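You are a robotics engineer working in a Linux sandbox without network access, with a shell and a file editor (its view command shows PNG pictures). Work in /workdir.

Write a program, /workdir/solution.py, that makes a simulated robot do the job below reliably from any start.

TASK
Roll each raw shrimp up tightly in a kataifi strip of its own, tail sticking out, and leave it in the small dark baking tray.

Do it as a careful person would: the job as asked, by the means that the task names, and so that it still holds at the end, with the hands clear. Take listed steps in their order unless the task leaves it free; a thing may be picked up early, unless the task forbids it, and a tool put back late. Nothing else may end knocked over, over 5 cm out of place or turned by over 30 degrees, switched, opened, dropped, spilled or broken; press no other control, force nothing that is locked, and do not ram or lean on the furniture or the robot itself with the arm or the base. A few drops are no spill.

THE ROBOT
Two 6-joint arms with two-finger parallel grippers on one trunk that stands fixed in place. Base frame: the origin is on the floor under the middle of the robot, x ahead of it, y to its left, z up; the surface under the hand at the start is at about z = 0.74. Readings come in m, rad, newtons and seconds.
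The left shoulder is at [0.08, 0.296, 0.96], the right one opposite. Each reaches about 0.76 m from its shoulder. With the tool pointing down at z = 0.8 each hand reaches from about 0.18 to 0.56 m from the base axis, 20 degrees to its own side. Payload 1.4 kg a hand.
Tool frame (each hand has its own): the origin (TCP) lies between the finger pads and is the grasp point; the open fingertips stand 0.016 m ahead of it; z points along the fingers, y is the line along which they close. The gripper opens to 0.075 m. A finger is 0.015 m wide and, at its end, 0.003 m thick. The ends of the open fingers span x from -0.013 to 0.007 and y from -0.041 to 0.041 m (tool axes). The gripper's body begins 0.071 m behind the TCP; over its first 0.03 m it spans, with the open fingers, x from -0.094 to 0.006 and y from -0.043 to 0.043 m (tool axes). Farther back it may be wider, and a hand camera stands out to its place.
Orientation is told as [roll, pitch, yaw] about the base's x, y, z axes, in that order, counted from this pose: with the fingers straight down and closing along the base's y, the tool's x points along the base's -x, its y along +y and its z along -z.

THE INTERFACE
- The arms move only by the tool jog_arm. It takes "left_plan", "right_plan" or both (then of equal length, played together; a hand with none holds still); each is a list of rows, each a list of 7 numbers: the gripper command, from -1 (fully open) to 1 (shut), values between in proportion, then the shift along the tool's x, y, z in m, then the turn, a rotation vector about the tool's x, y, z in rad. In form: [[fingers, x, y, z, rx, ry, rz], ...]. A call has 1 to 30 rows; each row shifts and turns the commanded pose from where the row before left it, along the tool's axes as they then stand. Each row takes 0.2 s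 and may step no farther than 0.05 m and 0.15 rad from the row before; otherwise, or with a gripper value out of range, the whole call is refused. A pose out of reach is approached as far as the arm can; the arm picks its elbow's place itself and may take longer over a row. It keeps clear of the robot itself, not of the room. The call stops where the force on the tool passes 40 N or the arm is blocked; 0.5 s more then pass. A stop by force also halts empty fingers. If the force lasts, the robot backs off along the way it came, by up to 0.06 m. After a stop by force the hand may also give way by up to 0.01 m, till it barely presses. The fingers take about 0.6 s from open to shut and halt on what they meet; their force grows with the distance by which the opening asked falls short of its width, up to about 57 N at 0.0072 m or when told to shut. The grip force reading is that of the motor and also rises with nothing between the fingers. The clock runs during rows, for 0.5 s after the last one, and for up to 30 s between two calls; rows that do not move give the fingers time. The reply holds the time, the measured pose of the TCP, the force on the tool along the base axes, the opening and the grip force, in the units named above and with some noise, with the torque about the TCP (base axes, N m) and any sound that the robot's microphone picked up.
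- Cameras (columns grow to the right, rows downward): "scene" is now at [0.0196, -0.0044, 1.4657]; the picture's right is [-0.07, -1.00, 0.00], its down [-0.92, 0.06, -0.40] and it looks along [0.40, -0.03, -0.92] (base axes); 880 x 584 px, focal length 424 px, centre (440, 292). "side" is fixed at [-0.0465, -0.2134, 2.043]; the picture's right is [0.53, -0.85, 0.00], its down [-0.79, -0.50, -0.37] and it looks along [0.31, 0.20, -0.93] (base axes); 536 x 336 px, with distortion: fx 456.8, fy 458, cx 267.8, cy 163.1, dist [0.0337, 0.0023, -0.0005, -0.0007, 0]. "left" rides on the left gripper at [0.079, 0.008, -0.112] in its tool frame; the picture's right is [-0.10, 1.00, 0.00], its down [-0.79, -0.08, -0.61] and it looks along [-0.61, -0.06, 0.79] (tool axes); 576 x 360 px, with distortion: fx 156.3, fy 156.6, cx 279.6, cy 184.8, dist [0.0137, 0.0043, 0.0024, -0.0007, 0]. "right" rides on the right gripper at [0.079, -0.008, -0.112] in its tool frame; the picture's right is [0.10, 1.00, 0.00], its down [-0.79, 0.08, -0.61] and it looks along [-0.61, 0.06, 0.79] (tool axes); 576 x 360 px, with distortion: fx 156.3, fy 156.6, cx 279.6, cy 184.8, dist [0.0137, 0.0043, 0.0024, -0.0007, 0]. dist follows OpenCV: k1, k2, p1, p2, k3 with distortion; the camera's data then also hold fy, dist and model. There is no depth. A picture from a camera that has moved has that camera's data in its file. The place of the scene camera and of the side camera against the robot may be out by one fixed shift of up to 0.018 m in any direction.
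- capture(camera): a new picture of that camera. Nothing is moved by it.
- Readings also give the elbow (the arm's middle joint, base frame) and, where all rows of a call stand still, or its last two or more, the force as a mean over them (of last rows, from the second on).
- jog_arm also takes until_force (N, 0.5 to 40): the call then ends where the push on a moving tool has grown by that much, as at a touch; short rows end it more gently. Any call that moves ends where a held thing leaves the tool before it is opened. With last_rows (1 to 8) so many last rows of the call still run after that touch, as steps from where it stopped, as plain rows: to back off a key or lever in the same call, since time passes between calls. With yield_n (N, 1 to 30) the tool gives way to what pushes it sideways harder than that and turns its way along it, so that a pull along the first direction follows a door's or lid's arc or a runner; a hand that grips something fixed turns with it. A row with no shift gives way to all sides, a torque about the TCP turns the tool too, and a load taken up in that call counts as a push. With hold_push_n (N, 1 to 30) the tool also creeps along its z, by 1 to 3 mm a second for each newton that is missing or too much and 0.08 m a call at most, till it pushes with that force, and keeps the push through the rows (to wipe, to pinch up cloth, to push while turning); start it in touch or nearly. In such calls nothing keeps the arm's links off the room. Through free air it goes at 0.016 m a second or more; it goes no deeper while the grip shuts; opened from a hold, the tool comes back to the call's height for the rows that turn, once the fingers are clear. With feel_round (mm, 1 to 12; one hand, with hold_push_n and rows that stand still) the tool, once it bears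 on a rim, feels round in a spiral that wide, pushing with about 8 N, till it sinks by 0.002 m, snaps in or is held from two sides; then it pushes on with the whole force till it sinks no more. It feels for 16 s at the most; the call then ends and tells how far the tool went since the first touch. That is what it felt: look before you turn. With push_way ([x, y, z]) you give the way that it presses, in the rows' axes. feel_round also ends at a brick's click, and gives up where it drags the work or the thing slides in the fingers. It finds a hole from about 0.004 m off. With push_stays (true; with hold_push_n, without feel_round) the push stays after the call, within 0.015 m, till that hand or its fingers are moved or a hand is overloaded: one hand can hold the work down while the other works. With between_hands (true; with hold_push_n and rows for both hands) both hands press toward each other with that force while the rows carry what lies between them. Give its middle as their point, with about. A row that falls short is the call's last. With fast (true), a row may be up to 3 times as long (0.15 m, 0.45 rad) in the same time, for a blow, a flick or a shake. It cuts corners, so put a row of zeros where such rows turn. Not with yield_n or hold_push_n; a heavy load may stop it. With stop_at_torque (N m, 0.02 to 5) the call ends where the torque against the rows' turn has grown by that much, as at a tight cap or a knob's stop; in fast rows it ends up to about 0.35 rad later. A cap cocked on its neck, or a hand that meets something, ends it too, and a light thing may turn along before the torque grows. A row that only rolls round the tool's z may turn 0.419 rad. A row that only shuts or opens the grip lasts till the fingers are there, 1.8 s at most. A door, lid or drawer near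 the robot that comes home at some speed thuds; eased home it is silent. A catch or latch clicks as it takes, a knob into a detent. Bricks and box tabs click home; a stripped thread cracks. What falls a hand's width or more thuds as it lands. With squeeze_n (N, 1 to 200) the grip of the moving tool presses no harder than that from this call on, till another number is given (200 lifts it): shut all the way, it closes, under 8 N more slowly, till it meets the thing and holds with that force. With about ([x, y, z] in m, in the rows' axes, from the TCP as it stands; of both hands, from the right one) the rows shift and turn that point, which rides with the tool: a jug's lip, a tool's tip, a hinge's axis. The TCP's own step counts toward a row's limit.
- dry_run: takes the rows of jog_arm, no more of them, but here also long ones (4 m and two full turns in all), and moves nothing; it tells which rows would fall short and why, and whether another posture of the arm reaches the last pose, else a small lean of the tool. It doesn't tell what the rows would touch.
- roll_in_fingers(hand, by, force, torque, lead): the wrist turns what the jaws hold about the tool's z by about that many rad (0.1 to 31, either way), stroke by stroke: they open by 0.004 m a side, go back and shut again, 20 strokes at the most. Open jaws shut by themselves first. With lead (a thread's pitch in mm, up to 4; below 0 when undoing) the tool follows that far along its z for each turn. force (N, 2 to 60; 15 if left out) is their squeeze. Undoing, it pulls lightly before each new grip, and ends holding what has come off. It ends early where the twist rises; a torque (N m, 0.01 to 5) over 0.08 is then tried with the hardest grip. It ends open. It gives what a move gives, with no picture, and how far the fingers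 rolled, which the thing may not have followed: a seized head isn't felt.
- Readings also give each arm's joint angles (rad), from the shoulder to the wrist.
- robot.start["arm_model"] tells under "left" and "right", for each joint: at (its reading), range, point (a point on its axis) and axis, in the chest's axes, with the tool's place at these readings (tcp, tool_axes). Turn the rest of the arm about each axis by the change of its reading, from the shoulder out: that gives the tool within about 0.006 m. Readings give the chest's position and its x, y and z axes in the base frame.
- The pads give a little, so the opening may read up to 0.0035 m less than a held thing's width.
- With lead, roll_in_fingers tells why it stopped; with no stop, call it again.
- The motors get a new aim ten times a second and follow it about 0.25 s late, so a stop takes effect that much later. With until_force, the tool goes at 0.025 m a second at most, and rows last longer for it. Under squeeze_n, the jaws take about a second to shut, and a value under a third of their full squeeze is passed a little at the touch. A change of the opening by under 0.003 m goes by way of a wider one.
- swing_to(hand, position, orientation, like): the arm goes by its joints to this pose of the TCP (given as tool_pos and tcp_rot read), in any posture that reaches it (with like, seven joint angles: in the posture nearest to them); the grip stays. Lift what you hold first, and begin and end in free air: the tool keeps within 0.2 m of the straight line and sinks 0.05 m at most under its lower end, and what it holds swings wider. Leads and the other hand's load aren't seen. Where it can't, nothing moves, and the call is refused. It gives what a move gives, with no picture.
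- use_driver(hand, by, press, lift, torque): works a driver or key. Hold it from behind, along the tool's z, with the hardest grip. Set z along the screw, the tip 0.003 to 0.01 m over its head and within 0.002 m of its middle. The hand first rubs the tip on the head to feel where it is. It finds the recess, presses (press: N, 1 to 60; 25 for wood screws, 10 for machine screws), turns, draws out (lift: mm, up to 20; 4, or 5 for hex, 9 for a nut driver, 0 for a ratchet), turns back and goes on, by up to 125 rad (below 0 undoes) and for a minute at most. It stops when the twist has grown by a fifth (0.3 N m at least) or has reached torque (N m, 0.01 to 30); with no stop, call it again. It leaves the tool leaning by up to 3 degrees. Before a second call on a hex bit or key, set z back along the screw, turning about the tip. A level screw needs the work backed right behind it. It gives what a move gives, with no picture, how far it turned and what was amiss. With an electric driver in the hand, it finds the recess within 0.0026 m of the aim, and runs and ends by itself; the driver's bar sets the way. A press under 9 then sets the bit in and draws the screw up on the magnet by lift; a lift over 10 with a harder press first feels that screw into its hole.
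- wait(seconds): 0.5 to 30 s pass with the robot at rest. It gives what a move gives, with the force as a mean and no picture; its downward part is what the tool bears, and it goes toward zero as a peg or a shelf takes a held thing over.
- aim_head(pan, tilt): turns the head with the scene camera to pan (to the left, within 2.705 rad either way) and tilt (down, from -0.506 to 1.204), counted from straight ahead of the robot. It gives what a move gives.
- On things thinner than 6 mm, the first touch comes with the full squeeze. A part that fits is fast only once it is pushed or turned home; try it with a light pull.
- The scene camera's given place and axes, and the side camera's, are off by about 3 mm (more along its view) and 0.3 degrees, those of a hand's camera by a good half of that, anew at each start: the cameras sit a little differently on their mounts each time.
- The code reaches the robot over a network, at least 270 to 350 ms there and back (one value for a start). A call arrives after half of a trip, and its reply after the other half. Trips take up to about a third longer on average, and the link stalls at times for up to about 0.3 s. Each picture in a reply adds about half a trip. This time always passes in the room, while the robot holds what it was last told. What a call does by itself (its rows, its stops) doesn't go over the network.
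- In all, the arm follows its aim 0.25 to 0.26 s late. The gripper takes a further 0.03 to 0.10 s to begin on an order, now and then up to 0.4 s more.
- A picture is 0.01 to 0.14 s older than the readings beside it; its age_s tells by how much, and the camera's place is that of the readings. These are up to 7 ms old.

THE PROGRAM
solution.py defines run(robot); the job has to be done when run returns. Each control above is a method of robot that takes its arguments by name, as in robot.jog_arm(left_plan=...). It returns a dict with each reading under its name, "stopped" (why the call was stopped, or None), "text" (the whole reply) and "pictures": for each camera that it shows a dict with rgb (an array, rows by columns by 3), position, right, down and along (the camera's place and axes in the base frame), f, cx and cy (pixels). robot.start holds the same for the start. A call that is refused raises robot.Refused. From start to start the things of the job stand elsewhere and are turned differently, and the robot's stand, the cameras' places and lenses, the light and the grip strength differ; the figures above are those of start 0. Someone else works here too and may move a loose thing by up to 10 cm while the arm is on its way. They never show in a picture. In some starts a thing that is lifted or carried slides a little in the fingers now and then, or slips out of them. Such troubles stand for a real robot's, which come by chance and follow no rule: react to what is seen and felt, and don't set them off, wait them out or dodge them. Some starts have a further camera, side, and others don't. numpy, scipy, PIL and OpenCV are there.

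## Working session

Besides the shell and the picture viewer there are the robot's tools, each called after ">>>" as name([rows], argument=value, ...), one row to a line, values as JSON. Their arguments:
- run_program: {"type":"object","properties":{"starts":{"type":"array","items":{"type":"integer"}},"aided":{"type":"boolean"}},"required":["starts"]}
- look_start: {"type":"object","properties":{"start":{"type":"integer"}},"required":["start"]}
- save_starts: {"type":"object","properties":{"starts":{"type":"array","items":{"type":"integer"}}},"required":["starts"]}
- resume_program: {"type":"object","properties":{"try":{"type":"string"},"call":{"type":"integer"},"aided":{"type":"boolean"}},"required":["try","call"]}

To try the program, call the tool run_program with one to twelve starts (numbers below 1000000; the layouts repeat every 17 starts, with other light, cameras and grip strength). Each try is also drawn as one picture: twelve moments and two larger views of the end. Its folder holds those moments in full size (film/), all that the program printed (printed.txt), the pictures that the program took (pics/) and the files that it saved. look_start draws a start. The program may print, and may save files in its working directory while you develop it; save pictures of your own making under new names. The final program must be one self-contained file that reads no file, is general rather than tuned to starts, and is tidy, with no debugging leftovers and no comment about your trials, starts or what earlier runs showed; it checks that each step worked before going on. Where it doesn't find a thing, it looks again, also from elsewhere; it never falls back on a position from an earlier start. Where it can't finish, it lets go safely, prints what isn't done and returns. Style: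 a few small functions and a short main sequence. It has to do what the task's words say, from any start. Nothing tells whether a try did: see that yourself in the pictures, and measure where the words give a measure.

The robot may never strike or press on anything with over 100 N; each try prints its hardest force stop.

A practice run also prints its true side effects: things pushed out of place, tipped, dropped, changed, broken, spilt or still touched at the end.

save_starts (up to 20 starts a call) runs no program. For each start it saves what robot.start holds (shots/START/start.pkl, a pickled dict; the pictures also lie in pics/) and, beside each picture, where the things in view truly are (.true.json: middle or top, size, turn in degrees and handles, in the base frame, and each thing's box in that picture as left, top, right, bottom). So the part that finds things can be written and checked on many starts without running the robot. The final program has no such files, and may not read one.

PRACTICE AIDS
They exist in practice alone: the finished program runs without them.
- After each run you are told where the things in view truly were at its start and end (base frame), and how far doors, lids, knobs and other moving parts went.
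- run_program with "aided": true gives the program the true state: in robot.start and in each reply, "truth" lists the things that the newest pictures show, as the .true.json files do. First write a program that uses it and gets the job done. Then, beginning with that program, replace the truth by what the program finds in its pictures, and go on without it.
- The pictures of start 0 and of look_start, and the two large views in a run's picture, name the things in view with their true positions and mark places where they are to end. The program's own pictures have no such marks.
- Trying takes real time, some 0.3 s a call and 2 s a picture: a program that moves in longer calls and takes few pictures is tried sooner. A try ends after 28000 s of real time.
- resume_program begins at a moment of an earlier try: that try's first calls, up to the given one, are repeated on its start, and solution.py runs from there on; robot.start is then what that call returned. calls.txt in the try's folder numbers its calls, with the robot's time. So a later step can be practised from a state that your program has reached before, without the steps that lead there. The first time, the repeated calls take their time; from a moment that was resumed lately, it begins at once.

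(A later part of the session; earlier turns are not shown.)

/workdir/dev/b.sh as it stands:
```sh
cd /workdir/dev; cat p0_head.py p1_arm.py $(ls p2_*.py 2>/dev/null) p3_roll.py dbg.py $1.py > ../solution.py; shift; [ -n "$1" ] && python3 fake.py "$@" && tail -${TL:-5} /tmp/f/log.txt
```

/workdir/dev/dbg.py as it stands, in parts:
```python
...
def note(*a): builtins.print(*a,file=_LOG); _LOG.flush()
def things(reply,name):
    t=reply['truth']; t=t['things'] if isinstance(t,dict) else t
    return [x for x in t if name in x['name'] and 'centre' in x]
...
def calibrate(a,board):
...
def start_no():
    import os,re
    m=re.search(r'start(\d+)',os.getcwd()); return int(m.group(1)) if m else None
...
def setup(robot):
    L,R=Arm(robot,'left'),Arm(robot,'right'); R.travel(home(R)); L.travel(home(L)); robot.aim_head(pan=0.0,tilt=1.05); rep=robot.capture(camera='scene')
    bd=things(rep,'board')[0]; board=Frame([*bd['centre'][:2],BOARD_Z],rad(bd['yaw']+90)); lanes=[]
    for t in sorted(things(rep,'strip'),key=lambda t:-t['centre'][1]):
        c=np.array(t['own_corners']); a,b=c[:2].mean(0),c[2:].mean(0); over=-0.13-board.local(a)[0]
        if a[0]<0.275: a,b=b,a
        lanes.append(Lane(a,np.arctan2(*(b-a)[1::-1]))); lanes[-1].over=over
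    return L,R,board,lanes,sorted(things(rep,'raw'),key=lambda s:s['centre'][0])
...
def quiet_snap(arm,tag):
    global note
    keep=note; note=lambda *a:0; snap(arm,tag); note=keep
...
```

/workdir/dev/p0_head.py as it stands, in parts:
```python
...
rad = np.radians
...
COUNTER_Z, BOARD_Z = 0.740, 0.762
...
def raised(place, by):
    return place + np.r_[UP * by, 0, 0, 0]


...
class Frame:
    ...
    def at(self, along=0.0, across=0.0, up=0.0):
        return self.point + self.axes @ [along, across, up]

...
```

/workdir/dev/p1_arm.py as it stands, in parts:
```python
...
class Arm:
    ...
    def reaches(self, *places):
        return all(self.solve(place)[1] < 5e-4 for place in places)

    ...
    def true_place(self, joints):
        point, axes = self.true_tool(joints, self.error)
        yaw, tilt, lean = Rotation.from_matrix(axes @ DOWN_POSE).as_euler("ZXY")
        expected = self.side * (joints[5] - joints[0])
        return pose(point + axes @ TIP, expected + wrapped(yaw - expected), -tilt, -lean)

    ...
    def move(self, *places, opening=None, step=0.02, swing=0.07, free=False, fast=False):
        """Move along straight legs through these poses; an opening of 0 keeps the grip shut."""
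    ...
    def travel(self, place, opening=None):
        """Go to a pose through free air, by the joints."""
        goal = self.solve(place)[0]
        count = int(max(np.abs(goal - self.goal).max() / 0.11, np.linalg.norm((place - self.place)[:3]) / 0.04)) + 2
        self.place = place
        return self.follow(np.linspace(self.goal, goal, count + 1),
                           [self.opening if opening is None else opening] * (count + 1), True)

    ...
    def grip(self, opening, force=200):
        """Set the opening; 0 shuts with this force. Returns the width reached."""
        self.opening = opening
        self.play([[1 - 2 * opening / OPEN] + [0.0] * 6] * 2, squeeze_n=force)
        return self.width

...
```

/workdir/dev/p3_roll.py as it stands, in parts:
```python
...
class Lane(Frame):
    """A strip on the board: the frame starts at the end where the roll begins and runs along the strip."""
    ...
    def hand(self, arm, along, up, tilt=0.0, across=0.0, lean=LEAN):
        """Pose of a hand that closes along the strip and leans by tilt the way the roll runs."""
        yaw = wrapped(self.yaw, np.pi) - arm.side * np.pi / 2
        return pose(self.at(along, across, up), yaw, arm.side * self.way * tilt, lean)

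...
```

>>> run_program(starts=[12,29,46,63,15,32,49,66], aided=true)

```text
start 12: the program ran to its end; ended at 174 s after 77 calls; force stops 0; side effects: kw strip is still touched; picture: runs/028_start12/film.png
truly, at the start (base frame, m): small dark baking tray top [0.44, -0.185, 0.744], turned -90.0 degrees; buttered kataifi strip middle [0.413, 0.173, 0.763], its own corners [[0.298, 0.193, 0.761], [0.297, 0.153, 0.761], [0.528, 0.155, 0.763], [0.529, 0.191, 0.763]], 100% lying open; buttered kataifi strip middle [0.412, 0.043, 0.763], its own corners [[0.296, 0.063, 0.761], [0.298, 0.026, 0.761], [0.525, 0.023, 0.763], [0.528, 0.062, 0.763]], 100% lying open; straightened raw shrimp middle [0.524, 0.391, 0.75], turned -124.0 degrees; straightened raw shrimp middle [0.39, 0.378, 0.755], turned -96.0 degrees; blue shrimp dish middle [0.356, 0.381, 0.746], turned -92.0 degrees; pastry board middle [0.443, 0.108, 0.751], turned -91.0 degrees; small dark baking tray middle [0.44, -0.185, 0.747], turned -90.0 degrees; recipe leaflet middle [0.704, 0.091, 0.873], turned -90.0 degrees
truly, at the end (base frame, m): small dark baking tray top [0.44, -0.185, 0.744], turned -90.0 degrees; buttered kataifi strip middle [0.475, 0.194, 0.774], its own corners [[0.457, 0.214, 0.765], [0.49, 0.191, 0.77], [0.521, 0.153, 0.763], [0.526, 0.188, 0.763]], 46% lying open; buttered kataifi strip middle [0.412, 0.043, 0.763], its own corners [[0.296, 0.063, 0.761], [0.298, 0.026, 0.761], [0.525, 0.024, 0.763], [0.528, 0.062, 0.763]], 100% lying open; straightened raw shrimp middle [0.524, 0.391, 0.75], turned -124.0 degrees; straightened raw shrimp middle [0.448, 0.217, 0.776], turned -35.0 degrees; pastry board middle [0.443, 0.108, 0.751], turned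 -91.0 degrees; recipe leaflet middle [0.704, 0.091, 0.873], turned -90.0 degrees; blue shrimp dish middle [0.356, 0.381, 0.746], turned -92.0 degrees; small dark baking tray middle [0.44, -0.185, 0.747], turned -90.0 degrees

start 29: the program ran to its end; ended at 295 s after 131 calls; force stops 0; side effects: kw strip is still touched; picture: runs/028_start29/film.png
truly, at the start (base frame, m): small dark baking tray top [0.44, -0.185, 0.744], turned -90.0 degrees; buttered kataifi strip middle [0.413, 0.173, 0.763], its own corners [[0.298, 0.193, 0.761], [0.297, 0.153, 0.761], [0.528, 0.155, 0.763], [0.529, 0.191, 0.763]], 100% lying open; buttered kataifi strip middle [0.412, 0.043, 0.763], its own corners [[0.296, 0.063, 0.761], [0.298, 0.026, 0.761], [0.525, 0.023, 0.763], [0.528, 0.062, 0.763]], 100% lying open; straightened raw shrimp middle [0.524, 0.391, 0.75], turned -124.0 degrees; straightened raw shrimp middle [0.39, 0.378, 0.755], turned -96.0 degrees; blue shrimp dish middle [0.356, 0.381, 0.746], turned -92.0 degrees; pastry board middle [0.443, 0.108, 0.751], turned -91.0 degrees; small dark baking tray middle [0.44, -0.185, 0.747], turned -90.0 degrees; recipe leaflet middle [0.704, 0.091, 0.873], turned -90.0 degrees
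truly, at the end (base frame, m): small dark baking tray top [0.44, -0.185, 0.744], turned -90.0 degrees; buttered kataifi strip middle [0.441, 0.172, 0.766], its own corners [[0.434, 0.193, 0.766], [0.443, 0.154, 0.766], [0.53, 0.155, 0.763], [0.531, 0.19, 0.763]], 73% lying open; buttered kataifi strip middle [0.412, 0.043, 0.763], its own corners [[0.296, 0.063, 0.761], [0.298, 0.026, 0.761], [0.525, 0.023, 0.763], [0.528, 0.062, 0.763]], 100% lying open; straightened raw shrimp middle [0.524, 0.391, 0.75], turned -124.0 degrees; straightened raw shrimp middle [0.385, 0.354, 0.755], turned -101.0 degrees; pastry board middle [0.443, 0.108, 0.751], turned -91.0 degrees; blue shrimp dish middle [0.356, 0.381, 0.746], turned -92.0 degrees; recipe leaflet middle [0.704, 0.091, 0.873], turned -90.0 degrees; small dark baking tray middle [0.44, -0.185, 0.747], turned -90.0 degrees

start 46: the program ran to its end; ended at 243 s after 107 calls; force stops 0; side effects: kw strip is still touched; picture: runs/028_start46/film.png
truly, at the start (base frame, m): small dark baking tray top [0.44, -0.185, 0.744], turned -90.0 degrees; buttered kataifi strip middle [0.413, 0.173, 0.763], its own corners [[0.298, 0.193, 0.761], [0.297, 0.153, 0.761], [0.528, 0.155, 0.763], [0.529, 0.191, 0.763]], 100% lying open; buttered kataifi strip middle [0.412, 0.043, 0.763], its own corners [[0.296, 0.063, 0.761], [0.298, 0.026, 0.761], [0.525, 0.023, 0.763], [0.528, 0.062, 0.763]], 100% lying open; straightened raw shrimp middle [0.524, 0.391, 0.75], turned -124.0 degrees; straightened raw shrimp middle [0.39, 0.378, 0.755], turned -96.0 degrees; pastry board middle [0.443, 0.108, 0.751], turned -91.0 degrees; blue shrimp dish middle [0.356, 0.381, 0.746], turned -92.0 degrees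; small dark baking tray middle [0.44, -0.185, 0.747], turned -90.0 degrees
truly, at the end (base frame, m): small dark baking tray top [0.44, -0.185, 0.744], turned -90.0 degrees; buttered kataifi strip middle [0.48, 0.188, 0.775], its own corners [[0.463, 0.21, 0.771], [0.489, 0.18, 0.767], [0.529, 0.154, 0.763], [0.53, 0.19, 0.763]], 47% lying open; buttered kataifi strip middle [0.412, 0.043, 0.763], its own corners [[0.296, 0.063, 0.761], [0.298, 0.026, 0.761], [0.525, 0.023, 0.763], [0.528, 0.062, 0.763]], 100% lying open; straightened raw shrimp middle [0.524, 0.391, 0.75], turned -124.0 degrees; straightened raw shrimp middle [0.464, 0.209, 0.781], turned -63.0 degrees; pastry board middle [0.443, 0.108, 0.751], turned -91.0 degrees; recipe leaflet middle [0.704, 0.091, 0.873], turned -90.0 degrees; blue shrimp dish middle [0.356, 0.381, 0.746], turned -92.0 degrees; small dark baking tray middle [0.44, -0.185, 0.747], turned -90.0 degrees

start 63: the program ran to its end; ended at 228 s after 109 calls; force stops 0; side effects: kw shrimp is still touched; picture: runs/028_start63/film.png
truly, at the start (base frame, m): small dark baking tray top [0.44, -0.185, 0.744], turned -90.0 degrees; buttered kataifi strip middle [0.413, 0.173, 0.763], its own corners [[0.298, 0.193, 0.761], [0.297, 0.153, 0.761], [0.528, 0.155, 0.763], [0.529, 0.191, 0.763]], 100% lying open; buttered kataifi strip middle [0.412, 0.043, 0.763], its own corners [[0.296, 0.063, 0.761], [0.298, 0.026, 0.761], [0.525, 0.023, 0.763], [0.528, 0.062, 0.763]], 100% lying open; straightened raw shrimp middle [0.524, 0.391, 0.75], turned -124.0 degrees; straightened raw shrimp middle [0.39, 0.378, 0.755], turned -96.0 degrees; blue shrimp dish middle [0.356, 0.381, 0.746], turned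 -92.0 degrees; pastry board middle [0.443, 0.108, 0.751], turned -91.0 degrees; small dark baking tray middle [0.44, -0.185, 0.747], turned -90.0 degrees
truly, at the end (base frame, m): small dark baking tray top [0.44, -0.185, 0.744], turned -90.0 degrees; buttered kataifi strip middle [0.473, 0.196, 0.774], its own corners [[0.47, 0.223, 0.768], [0.493, 0.191, 0.781], [0.516, 0.15, 0.763], [0.526, 0.184, 0.763]], 50% lying open; buttered kataifi strip middle [0.412, 0.043, 0.763], its own corners [[0.296, 0.063, 0.761], [0.298, 0.026, 0.761], [0.525, 0.023, 0.763], [0.528, 0.062, 0.763]], 100% lying open; straightened raw shrimp middle [0.524, 0.391, 0.75], turned -124.0 degrees; straightened raw shrimp middle [0.459, 0.216, 0.775], turned -50.0 degrees; pastry board middle [0.443, 0.108, 0.751], turned -91.0 degrees; recipe leaflet middle [0.704, 0.091, 0.873], turned -90.0 degrees; blue shrimp dish middle [0.356, 0.381, 0.746], turned -92.0 degrees; small dark baking tray middle [0.44, -0.185, 0.747], turned -90.0 degrees

start 15: the program ran to its end; ended at 168 s after 73 calls; force stops 0; side effects: kw strip is still touched; picture: runs/028_start15/film.png
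truly, at the start (base frame, m): small dark baking tray top [0.49, -0.285, 0.744], turned -90.0 degrees; buttered kataifi strip middle [0.424, 0.05, 0.763], its own corners [[0.308, 0.066, 0.761], [0.309, 0.026, 0.761], [0.54, 0.036, 0.763], [0.539, 0.072, 0.763]], 100% lying open; buttered kataifi strip middle [0.427, -0.08, 0.763], its own corners [[0.311, -0.064, 0.761], [0.314, -0.101, 0.761], [0.541, -0.095, 0.763], [0.543, -0.056, 0.763]], 100% lying open; straightened raw shrimp middle [0.409, 0.26, 0.755], turned 48.0 degrees; straightened raw shrimp middle [0.615, 0.235, 0.75], turned 66.0 degrees; pastry board middle [0.457, -0.014, 0.751], turned -88.0 degrees; blue shrimp dish middle [0.437, 0.282, 0.746], turned -107.0 degrees; small dark baking tray middle [0.49, -0.285, 0.747], turned -90.0 degrees; recipe leaflet middle [0.759, 0.0, 0.873], turned -90.0 degrees
truly, at the end (base frame, m): small dark baking tray top [0.49, -0.285, 0.744], turned -90.0 degrees; buttered kataifi strip middle [0.521, 0.055, 0.777], its own corners [[0.516, 0.068, 0.79], [0.517, 0.028, 0.788], [0.539, 0.035, 0.763], [0.538, 0.071, 0.763]], 22% lying open; buttered kataifi strip middle [0.427, -0.08, 0.763], its own corners [[0.311, -0.064, 0.761], [0.314, -0.101, 0.761], [0.541, -0.095, 0.763], [0.543, -0.056, 0.763]], 100% lying open; straightened raw shrimp middle [0.519, 0.078, 0.781], turned -82.0 degrees; straightened raw shrimp middle [0.615, 0.235, 0.75], turned 66.0 degrees; pastry board middle [0.456, -0.014, 0.751], turned -88.0 degrees; recipe leaflet middle [0.759, 0.0, 0.873], turned -90.0 degrees; blue shrimp dish middle [0.437, 0.282, 0.746], turned -107.0 degrees; small dark baking tray middle [0.49, -0.285, 0.747], turned -90.0 degrees

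start 32: the program ran to its end; ended at 193 s after 84 calls; force stops 0; side effects: kw strip is still touched; picture: runs/028_start32/film.png
truly, at the start (base frame, m): small dark baking tray top [0.49, -0.285, 0.744], turned -90.0 degrees; buttered kataifi strip middle [0.424, 0.05, 0.763], its own corners [[0.308, 0.066, 0.761], [0.309, 0.026, 0.761], [0.54, 0.036, 0.763], [0.539, 0.072, 0.763]], 100% lying open; buttered kataifi strip middle [0.427, -0.08, 0.763], its own corners [[0.311, -0.064, 0.761], [0.314, -0.101, 0.761], [0.541, -0.095, 0.763], [0.543, -0.056, 0.763]], 100% lying open; straightened raw shrimp middle [0.409, 0.26, 0.755], turned 48.0 degrees; straightened raw shrimp middle [0.615, 0.235, 0.75], turned 66.0 degrees; pastry board middle [0.457, -0.014, 0.751], turned -88.0 degrees; blue shrimp dish middle [0.437, 0.282, 0.746], turned -107.0 degrees; small dark baking tray middle [0.49, -0.285, 0.747], turned -90.0 degrees
truly, at the end (base frame, m): small dark baking tray top [0.49, -0.285, 0.744], turned -90.0 degrees; buttered kataifi strip middle [0.534, 0.073, 0.777], its own corners [[0.52, 0.088, 0.784], [0.539, 0.053, 0.788], [0.538, 0.039, 0.763], [0.538, 0.075, 0.763]], 25% lying open; buttered kataifi strip middle [0.427, -0.08, 0.763], its own corners [[0.311, -0.064, 0.761], [0.314, -0.101, 0.761], [0.542, -0.095, 0.763], [0.543, -0.056, 0.763]], 100% lying open; straightened raw shrimp middle [0.525, 0.096, 0.776], turned -60.0 degrees; straightened raw shrimp middle [0.615, 0.235, 0.75], turned 66.0 degrees; pastry board middle [0.457, -0.014, 0.751], turned -88.0 degrees; recipe leaflet middle [0.759, 0.0, 0.873], turned -90.0 degrees; blue shrimp dish middle [0.437, 0.282, 0.746], turned -107.0 degrees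; small dark baking tray middle [0.49, -0.285, 0.747], turned -90.0 degrees

start 49: the program ran to its end; ended at 222 s after 104 calls; force stops 0; side effects: kw strip is still touched; picture: runs/028_start49/film.png
truly, at the start (base frame, m): small dark baking tray top [0.49, -0.285, 0.744], turned -90.0 degrees; buttered kataifi strip middle [0.424, 0.05, 0.763], its own corners [[0.308, 0.066, 0.761], [0.309, 0.026, 0.761], [0.54, 0.036, 0.763], [0.539, 0.072, 0.763]], 100% lying open; buttered kataifi strip middle [0.427, -0.08, 0.763], its own corners [[0.311, -0.064, 0.761], [0.314, -0.101, 0.761], [0.541, -0.095, 0.763], [0.543, -0.056, 0.763]], 100% lying open; straightened raw shrimp middle [0.409, 0.26, 0.755], turned 48.0 degrees; straightened raw shrimp middle [0.615, 0.235, 0.75], turned 66.0 degrees; pastry board middle [0.457, -0.014, 0.751], turned -88.0 degrees; blue shrimp dish middle [0.437, 0.282, 0.746], turned -107.0 degrees; small dark baking tray middle [0.49, -0.285, 0.747], turned -90.0 degrees
truly, at the end (base frame, m): small dark baking tray top [0.49, -0.285, 0.744], turned -90.0 degrees; buttered kataifi strip middle [0.529, 0.053, 0.777], its own corners [[0.524, 0.071, 0.769], [0.528, 0.033, 0.767], [0.538, 0.033, 0.763], [0.54, 0.069, 0.763]], 20% lying open; buttered kataifi strip middle [0.427, -0.08, 0.763], its own corners [[0.311, -0.065, 0.761], [0.314, -0.102, 0.761], [0.542, -0.095, 0.763], [0.543, -0.056, 0.763]], 100% lying open; straightened raw shrimp middle [0.528, 0.072, 0.781], turned -92.0 degrees; straightened raw shrimp middle [0.615, 0.235, 0.75], turned 66.0 degrees; pastry board middle [0.457, -0.014, 0.751], turned -88.0 degrees; recipe leaflet middle [0.759, 0.0, 0.873], turned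 -90.0 degrees; blue shrimp dish middle [0.437, 0.282, 0.746], turned -107.0 degrees; small dark baking tray middle [0.49, -0.285, 0.747], turned -90.0 degrees

start 66: the program ran to its end; ended at 163 s after 70 calls; force stops 1, the hardest at 49 N; side effects: kw strip is still touched; picture: runs/028_start66/film.png
truly, at the start (base frame, m): small dark baking tray top [0.49, -0.285, 0.744], turned -90.0 degrees; buttered kataifi strip middle [0.424, 0.05, 0.763], its own corners [[0.308, 0.066, 0.761], [0.309, 0.026, 0.761], [0.54, 0.036, 0.763], [0.539, 0.072, 0.763]], 100% lying open; buttered kataifi strip middle [0.427, -0.08, 0.763], its own corners [[0.311, -0.064, 0.761], [0.314, -0.101, 0.761], [0.541, -0.095, 0.763], [0.543, -0.056, 0.763]], 100% lying open; straightened raw shrimp middle [0.409, 0.26, 0.755], turned 48.0 degrees; straightened raw shrimp middle [0.615, 0.235, 0.75], turned 66.0 degrees; blue shrimp dish middle [0.437, 0.282, 0.746], turned -107.0 degrees; pastry board middle [0.457, -0.014, 0.751], turned -88.0 degrees; small dark baking tray middle [0.49, -0.285, 0.747], turned -90.0 degrees
truly, at the end (base frame, m): small dark baking tray top [0.49, -0.285, 0.744], turned -90.0 degrees; buttered kataifi strip middle [0.522, 0.072, 0.779], its own corners [[0.521, 0.085, 0.793], [0.523, 0.049, 0.789], [0.508, 0.047, 0.765], [0.513, 0.082, 0.763]], 25% lying open; buttered kataifi strip middle [0.417, -0.076, 0.763], its own corners [[0.301, -0.067, 0.761], [0.306, -0.104, 0.761], [0.532, -0.086, 0.763], [0.531, -0.047, 0.763]], 100% lying open; straightened raw shrimp middle [0.528, 0.092, 0.779], turned -97.0 degrees; straightened raw shrimp middle [0.615, 0.235, 0.75], turned 66.0 degrees; pastry board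 middle [0.446, -0.01, 0.751], turned -87.0 degrees; recipe leaflet middle [0.759, 0.0, 0.873], turned -90.0 degrees; blue shrimp dish middle [0.437, 0.282, 0.746], turned -107.0 degrees; small dark baking tray middle [0.49, -0.285, 0.747], turned -90.0 degrees
```

```bash
cd /workdir; for d in runs/028_*; do grep -v -E "^(cal|pick|[0-9]+ (laid|relaid|raised))" $d/log.txt | cut -c1-130; done
```

```text
variant 12 double 1 flick 0 loss 18
folded w12 tip80,47 F-1 s73 h13 y6 t48 a203 r33 L158
snug w25 tip75,15 F-0 s77 h16 y4 t57 a293 r14 L154
  anew
0 from 75 to 126 | tip80,9 F2 s120 |  w16 tip80,9 F2 s120 h13 y6 t158 a106 r15 L111
1 from 120 to 174 | tip129,10 F2 s166 |  w17 tip129,10 F2 s166 h11 y22 t10 a279 r13 L66
2 from 166 to 224 | tip173,11 F5 s184 |  w20 tip173,11 F5 s185 h30 y47 t47 a360 r20 L47
  anew
3 from 181 to 241 | tip238,23 F6 s198 |  w56 tip238,23 F6 s194 h40 y53 t63 a14 r27 L38
pinched w0 tip199,14 F-1 s165 h14 y54 t23 a308 r14 L61
variant 15 double 1 flick 1 loss 14
folded w12 tip86,46 F0 s65 h13 y0 t0 a266 r24 L165
snug w25 tip69,16 F1 s70 h17 y0 t23 a320 r17 L160
  anew
0 from 68 to 118 | tip78,10 F1 s121 |  w17 tip78,10 F1 s121 h13 y1 t168 a157 r16 L110
1 from 121 to 175 | tip133,11 F2 s166 |  w19 tip133,11 F2 s161 h14 y7 t64 a299 r13 L70
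2 from 161 to 219 | tip187,22 F15 s191 |  w20 tip187,22 F15 s192 h15 y6 t19 a71 r12 L39
  anew
3 from 180 to 240 | tip254,33 F13 s218 |  w55 tip254,33 F13 s218 h18 y6 t84 a166 r10 L13
pinched w1 tip231,23 F3 s214 h19 y7 t70 a144 r10 L16
variant 29 double 1 flick 1 loss 8
STOP left stopped in row 6 (left hand): the held thing left the tool; the commanded pose is now the measured one []
folded w12 tip121,37 F-2 s84 h-7 y-11 t4 a256 r57 L147
snug w0 tip85,16 F1 s84 h-7 y-11 t4 a256 r57 L147
  anew
0 from 84 to 136 | tip100,11 F2 s84 |  w17 tip100,11 F2 s84 h-7 y-11 t4 a256 r57 L147
  anew
1 from 84 to 136 | tip100,9 F3 s84 |  w17 tip100,9 F3 s84 h-7 y-11 t4 a256 r57 L147
  anew
2 from 84 to 136 | tip100,11 F2 s84 |  w17 tip100,11 F2 s84 h-7 y-11 t4 a256 r57 L147
  anew
3 from 84 to 136 | tip98,9 F5 s84 |  w17 tip98,9 F5 s84 h-7 y-11 t4 a256 r58 L147
  anew
4 from 84 to 136 | tip99,9 F2 s84 |  w17 tip99,9 F2 s84 h-7 y-11 t4 a256 r58 L147
  anew
5 from 84 to 136 | tip98,8 F8 s84 |  w17 tip98,8 F8 s84 h-7 y-11 t4 a257 r58 L148
  anew
6 from 84 to 136 | tip99,9 F3 s84 |  w17 tip99,9 F3 s84 h-7 y-11 t4 a257 r59 L148
  anew
7 from 84 to 136 | tip102,10 F2 s84 |  w17 tip102,10 F2 s84 h-7 y-11 t4 a257 r58 L148
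  anew
8 from 84 to 136 | tip97,8 F7 s84 |  w17 tip97,8 F7 s84 h-7 y-11 t4 a257 r58 L149
pinched w2 tip87,10 F-1 s84 h-7 y-11 t4 a259 r58 L149
variant 32 double 0 flick 1 loss 8
folded w12 tip84,46 F0 s65 h12 y1 t1 a263 r25 L165
snug w25 tip68,14 F1 s68 h15 y2 t24 a316 r17 L162
  anew
0 from 67 to 117 | tip115,15 F1 s117 |  w56 tip115,15 F1 s116 h14 y3 t154 a142 r15 L114
1 from 116 to 151 | tip153,14 F1 s149 |  w56 tip153,14 F1 s149 h14 y12 t100 a272 r15 L81
2 from 149 to 186 | tip177,15 F6 s160 |  w56 tip177,15 F6 s160 h13 y1 t106 a263 r12 L71
  anew
3 from 163 to 199 | tip201,16 F1 s194 |  w56 tip201,16 F1 s194 h17 y6 t8 a52 r11 L38
4 from 194 to 232 | tip224,16 F7 s204 |  w56 tip224,16 F7 s205 h16 y11 t5 a67 r11 L24
  anew
5 from 216 to 255 | tip252,15 F4 s231 |  w56 tip252,15 F4 s231 h18 y30 t60 a151 r5 L-2
pinched w30 tip235,14 F0 s227 h14 y28 t50 a154 r11 L3
variant 46 double 0 flick 0 loss 12
folded w12 tip82,45 F-2 s62 h13 y4 t2 a226 r27 L169
snug w25 tip66,14 F0 s65 h16 y3 t25 a312 r16 L166
  anew
0 from 61 to 112 | tip106,15 F1 s107 |  w56 tip106,15 F1 s107 h13 y5 t154 a114 r12 L124
1 from 107 to 141 | tip139,14 F1 s132 |  w56 tip139,14 F1 s126 h13 y12 t154 a179 r14 L105
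2 from 126 to 161 | tip160,16 F2 s150 |  w56 tip160,16 F2 s150 h14 y21 t73 a274 r15 L81
3 from 150 to 186 | tip180,15 F3 s161 |  w56 tip180,15 F3 s160 h13 y20 t69 a282 r14 L71
  anew
4 from 161 to 198 | tip186,14 F8 s159 |  w56 tip186,14 F8 s160 h13 y35 t85 a272 r14 L72
  anew
5 from 165 to 202 | tip214,34 F25 s176 |  w56 tip214,34 F25 s185 h31 y24 t35 a6 r20 L47
6 from 185 to 223 | tip226,17 F3 s168 |  w56 tip226,17 F3 s168 h15 y36 t60 a314 r12 L64
  anew
7 from 163 to 200 | tip209,31 F27 s173 |  w56 tip209,31 F27 s173 h20 y35 t53 a337 r13 L60
  anew
8 from 168 to 206 | tip229,29 F10 s182 |  w55 tip229,29 F10 s182 h23 y27 t24 a4 r15 L51
pinched w0 tip197,22 F2 s175 h19 y27 t30 a342 r13 L57
variant 49 double 0 flick 2 loss 2
folded w12 tip95,44 F-0 s70 h13 y3 t2 a279 r30 L160
snug w25 tip74,15 F2 s71 h17 y1 t25 a308 r23 L157
  anew
0 from 68 to 119 | tip120,15 F3 s103 |  w56 tip120,15 F3 s103 h15 y-6 t82 a24 r14 L125
1 from 103 to 137 | tip131,14 F9 s110 |  w57 tip131,14 F9 s110 h14 y-1 t84 a43 r16 L120
  anew
2 from 119 to 154 | tip142,13 F14 s121 |  w57 tip142,13 F14 s123 h14 y-1 t97 a54 r17 L108
  anew
3 from 135 to 170 | tip198,31 F13 s165 |  w56 tip198,31 F13 s167 h12 y2 t140 a155 r17 L63
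4 from 167 to 204 | tip214,17 F2 s161 |  w56 tip214,17 F2 s161 h13 y1 t162 a129 r16 L70
  anew
5 from 159 to 195 | tip227,30 F12 s187 |  w56 tip227,30 F12 s187 h13 y6 t61 a250 r14 L43
6 from 187 to 226 | tip235,17 F3 s180 |  w56 tip235,17 F3 s180 h14 y3 t88 a215 r13 L49
  anew
7 from 176 to 214 | tip210,14 F8 s190 |  w56 tip210,14 F8 s190 h13 y2 t65 a249 r14 L40
  anew
8 from 194 to 232 | tip236,14 F4 s220 |  w56 tip236,14 F4 s220 h17 y1 t19 a10 r12 L11
pinched w30 tip224,15 F0 s219 h18 y-3 t25 a7 r12 L12
variant 63 double 0 flick 1 loss 4
folded w12 tip88,44 F-2 s65 h13 y4 t2 a265 r25 L166
snug w25 tip69,14 F1 s69 h16 y3 t24 a322 r17 L161
  anew
0 from 64 to 115 | tip118,14 F1 s117 |  w56 tip118,14 F1 s117 h13 y2 t166 a132 r14 L113
1 from 117 to 152 | tip159,15 F1 s154 |  w56 tip159,15 F1 s154 h14 y13 t66 a276 r14 L77
2 from 154 to 190 | tip186,14 F6 s168 |  w56 tip186,14 F6 s168 h13 y15 t68 a290 r13 L63
  anew
3 from 171 to 208 | tip211,15 F4 s182 |  w56 tip211,15 F4 s183 h17 y41 t51 a332 r14 L49
  anew
4 from 182 to 220 | tip229,18 F2 s183 |  w56 tip229,18 F2 s183 h13 y63 t47 a319 r11 L49
  anew
5 from 183 to 221 | tip227,16 F2 s181 |  w56 tip227,16 F2 s179 h13 y67 t42 a298 r11 L53
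  anew
6 from 180 to 218 | tip223,17 F3 s180 |  w56 tip223,17 F3 s180 h13 y70 t42 a302 r10 L52
  anew
7 from 180 to 218 | tip225,16 F2 s181 |  w56 tip225,16 F2 s182 h13 y71 t39 a310 r8 L50
  anew
8 from 181 to 219 | tip227,16 F2 s182 |  w56 tip227,16 F2 s182 h13 y72 t48 a311 r8 L50
pinched w17 tip187,15 F0 s173 h13 y40 t70 a273 r11 L50
variant 66 double 1 flick 2 loss 6
folded w12 tip87,47 F0 s78 h13 y0 t49 a274 r29 L152
snug w25 tip82,15 F-0 s84 h16 y-1 t76 a315 r19 L146
  anew
0 from 80 to 132 | tip97,9 F3 s124 |  w17 tip97,9 F3 s124 h12 y6 t154 a70 r21 L107
1 from 124 to 179 | tip147,20 F19 s167 |  w19 tip147,20 F19 s168 h12 y11 t56 a254 r20 L64
2 from 168 to 226 | tip208,24 F14 s214 |  w20 tip208,24 F14 s214 h18 y1 t71 a60 r15 L19
STOP left stopped in row 24 (left hand): the force on the tool passed its limit at 49 N (the readings are from after the stop); th
3 from 214 to 276 | tip307,42 F12 s226 |  w56 tip307,42 F12 s223 h14 y1 t159 a179 r17 L-15
pinched w0 tip233,14 F3 s218 h17 y-8 t148 a161 r13 L-16
```

```bash
cd /workdir; cat > dev/e21.py <<'EOF'
def strip_now(a,near):
    c=min((np.array(t['own_corners']) for t in things({'truth':a.robot.truth},'strip')),key=lambda c:abs(c[:,1].mean()-near)); p,q=c[:2].mean(0),c[2:].mean(0)
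    ln=Lane(p,np.arctan2(*(q-p)[1::-1])); ln.c=c; ln.far=q; return ln
def slide(a,ln,at,to,press):
    p=ln.hand(a,at,0.002-press,lean=rad(5)); q=to.hand(a,at,0.002-press,lean=rad(5)); b0=np.array(things({'truth':a.robot.truth},'board')[0]['centre'])
    a.travel(raised(p,0.04),0.05); a.move(raised(p,0.008),free=True); a.move(p,step=0.003); F=a.reply['right_wrist_force'][2]; a.move(q,step=0.005); F2=a.reply['right_wrist_force']; e=(a.true_place(a.joints)-a.place)[:3]*1000; a.move(raised(q,0.04),step=0.006)
    n=strip_now(a,to.point[1]); note('slide press',press*1000,'F',round(F),np.round(F2),'e',e.round(),'wanted',((to.point-ln.point)*1000).round()[:2],'got',((n.point-ln.point)*1000).round()[:2],'yaw %.0f>%.0f'%tuple(np.degrees([ln.yaw,n.yaw])),'len',round(np.linalg.norm(n.far-n.point)*1000),'board',((np.array(things({'truth':a.robot.truth},'board')[0]['centre'])-b0)*1000).round()[:2]); return n
def pinch(a,ln,d,shut,far):
    E=Lane(ln.far,ln.yaw+np.pi) if far else ln; w=d+0.008; tilt=-np.arcsin(0.0012/w)
    for lean in rad([5,10,15]):
        p=E.hand(a,d-w/2,0.0002+0.0075*(np.sin(lean)-np.sin(rad(5))),tilt,lean=lean)
        if a.reaches(p,raised(p,0.04)): break
    else: note('no reach'); return
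    a.travel(raised(p,0.03),w); a.move(raised(p,0.008),free=True); a.move(p,step=0.003); F=a.reply['right_wrist_force'][2]
    ws=np.linspace(w,shut,int((w-shut)/0.0032)+1)[1:]; a.move(*[p]*len(ws),opening=ws); g=a.reply['right_grip_force']; wd=a.width; quiet_snap(a,'d%d s%.1f'%(d*1000,shut*1000))
    a.move(raised(p,0.04)+np.r_[E.axes@[0.015,0,0],0,0,0],step=0.008); n=strip_now(a,ln.point[1]); z=n.c[2:,2] if far else n.c[:2,2]; quiet_snap(a,'lift')
    a.move(raised(p,0.01)+np.r_[E.axes@[-0.003,0,0],0,0,0],step=0.008); a.grip(0.02); a.move(raised(p,0.02)+np.r_[E.axes@[-0.02,0,0],0,0,0],step=0.008); n=strip_now(a,ln.point[1]); quiet_snap(a,'after'); k=n.c[2:] if far else n.c[:2]
    note('far ' if far else 'near','d',d*1000,'shut',shut*1000,'lean',round(np.degrees(lean)),'F',round(F),'w %.1f grip %.0f'%(wd*1000,g),'lifted',((z-BOARD_Z)*1000).round(),'after z',((k[:,2]-BOARD_Z)*1000).round(),'wide',round(np.linalg.norm(k[0]-k[1])*1000),'len',round(np.linalg.norm(n.far-n.point)*1000))
def main(robot):
    n=start_no(); i=[5,6,8,9,22,23,25,26].index(n) if n else 0; d=[0.014,0.020,0.026,0.033][i%4]; shut=[0.002,0.0045][i//4]; press=[0.001,0.002][i%2]
    L,R,board,lanes,shr=setup(robot); a=R; calibrate(a,board)
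    for k,y in enumerate((board.point[1]-0.065,board.point[1]+0.065)):
        ln=strip_now(a,y); to=Lane(board.at(-0.115,-0.105+0.06*k),board.yaw); ln=slide(a,ln,0.11,to,press)
        pinch(a,ln,d,shut,False); ln=strip_now(a,to.point[1]); pinch(a,ln,d,shut,True)
EOF
sh dev/b.sh e21 5
```

```text
5 time 132.99999999999997
near d 14.0 shut 2.0 lean 5 F 0 w 2.0 grip 0 lifted [-1. -1.] after z [-1. -1.] wide 37 len 229
far  d 14.0 shut 2.0 lean 5 F 0 w 2.0 grip 0 lifted [1. 1.] after z [1. 1.] wide 39 len 229
slide press 1.0 F 0 [-0. -0. -0.] e [1. 1. 2.] wanted [  12. -112.] got [ -21. -127.] yaw -9>-9 len 229 board [0. 0.]
near d 14.0 shut 2.0 lean 5 F 0 w 2.0 grip 0 lifted [-1. -1.] after z [-1. -1.] wide 37 len 229
far  d 14.0 shut 2.0 lean 5 F 0 w 2.0 grip 0 lifted [1. 1.] after z [1. 1.] wide 39 len 229
```

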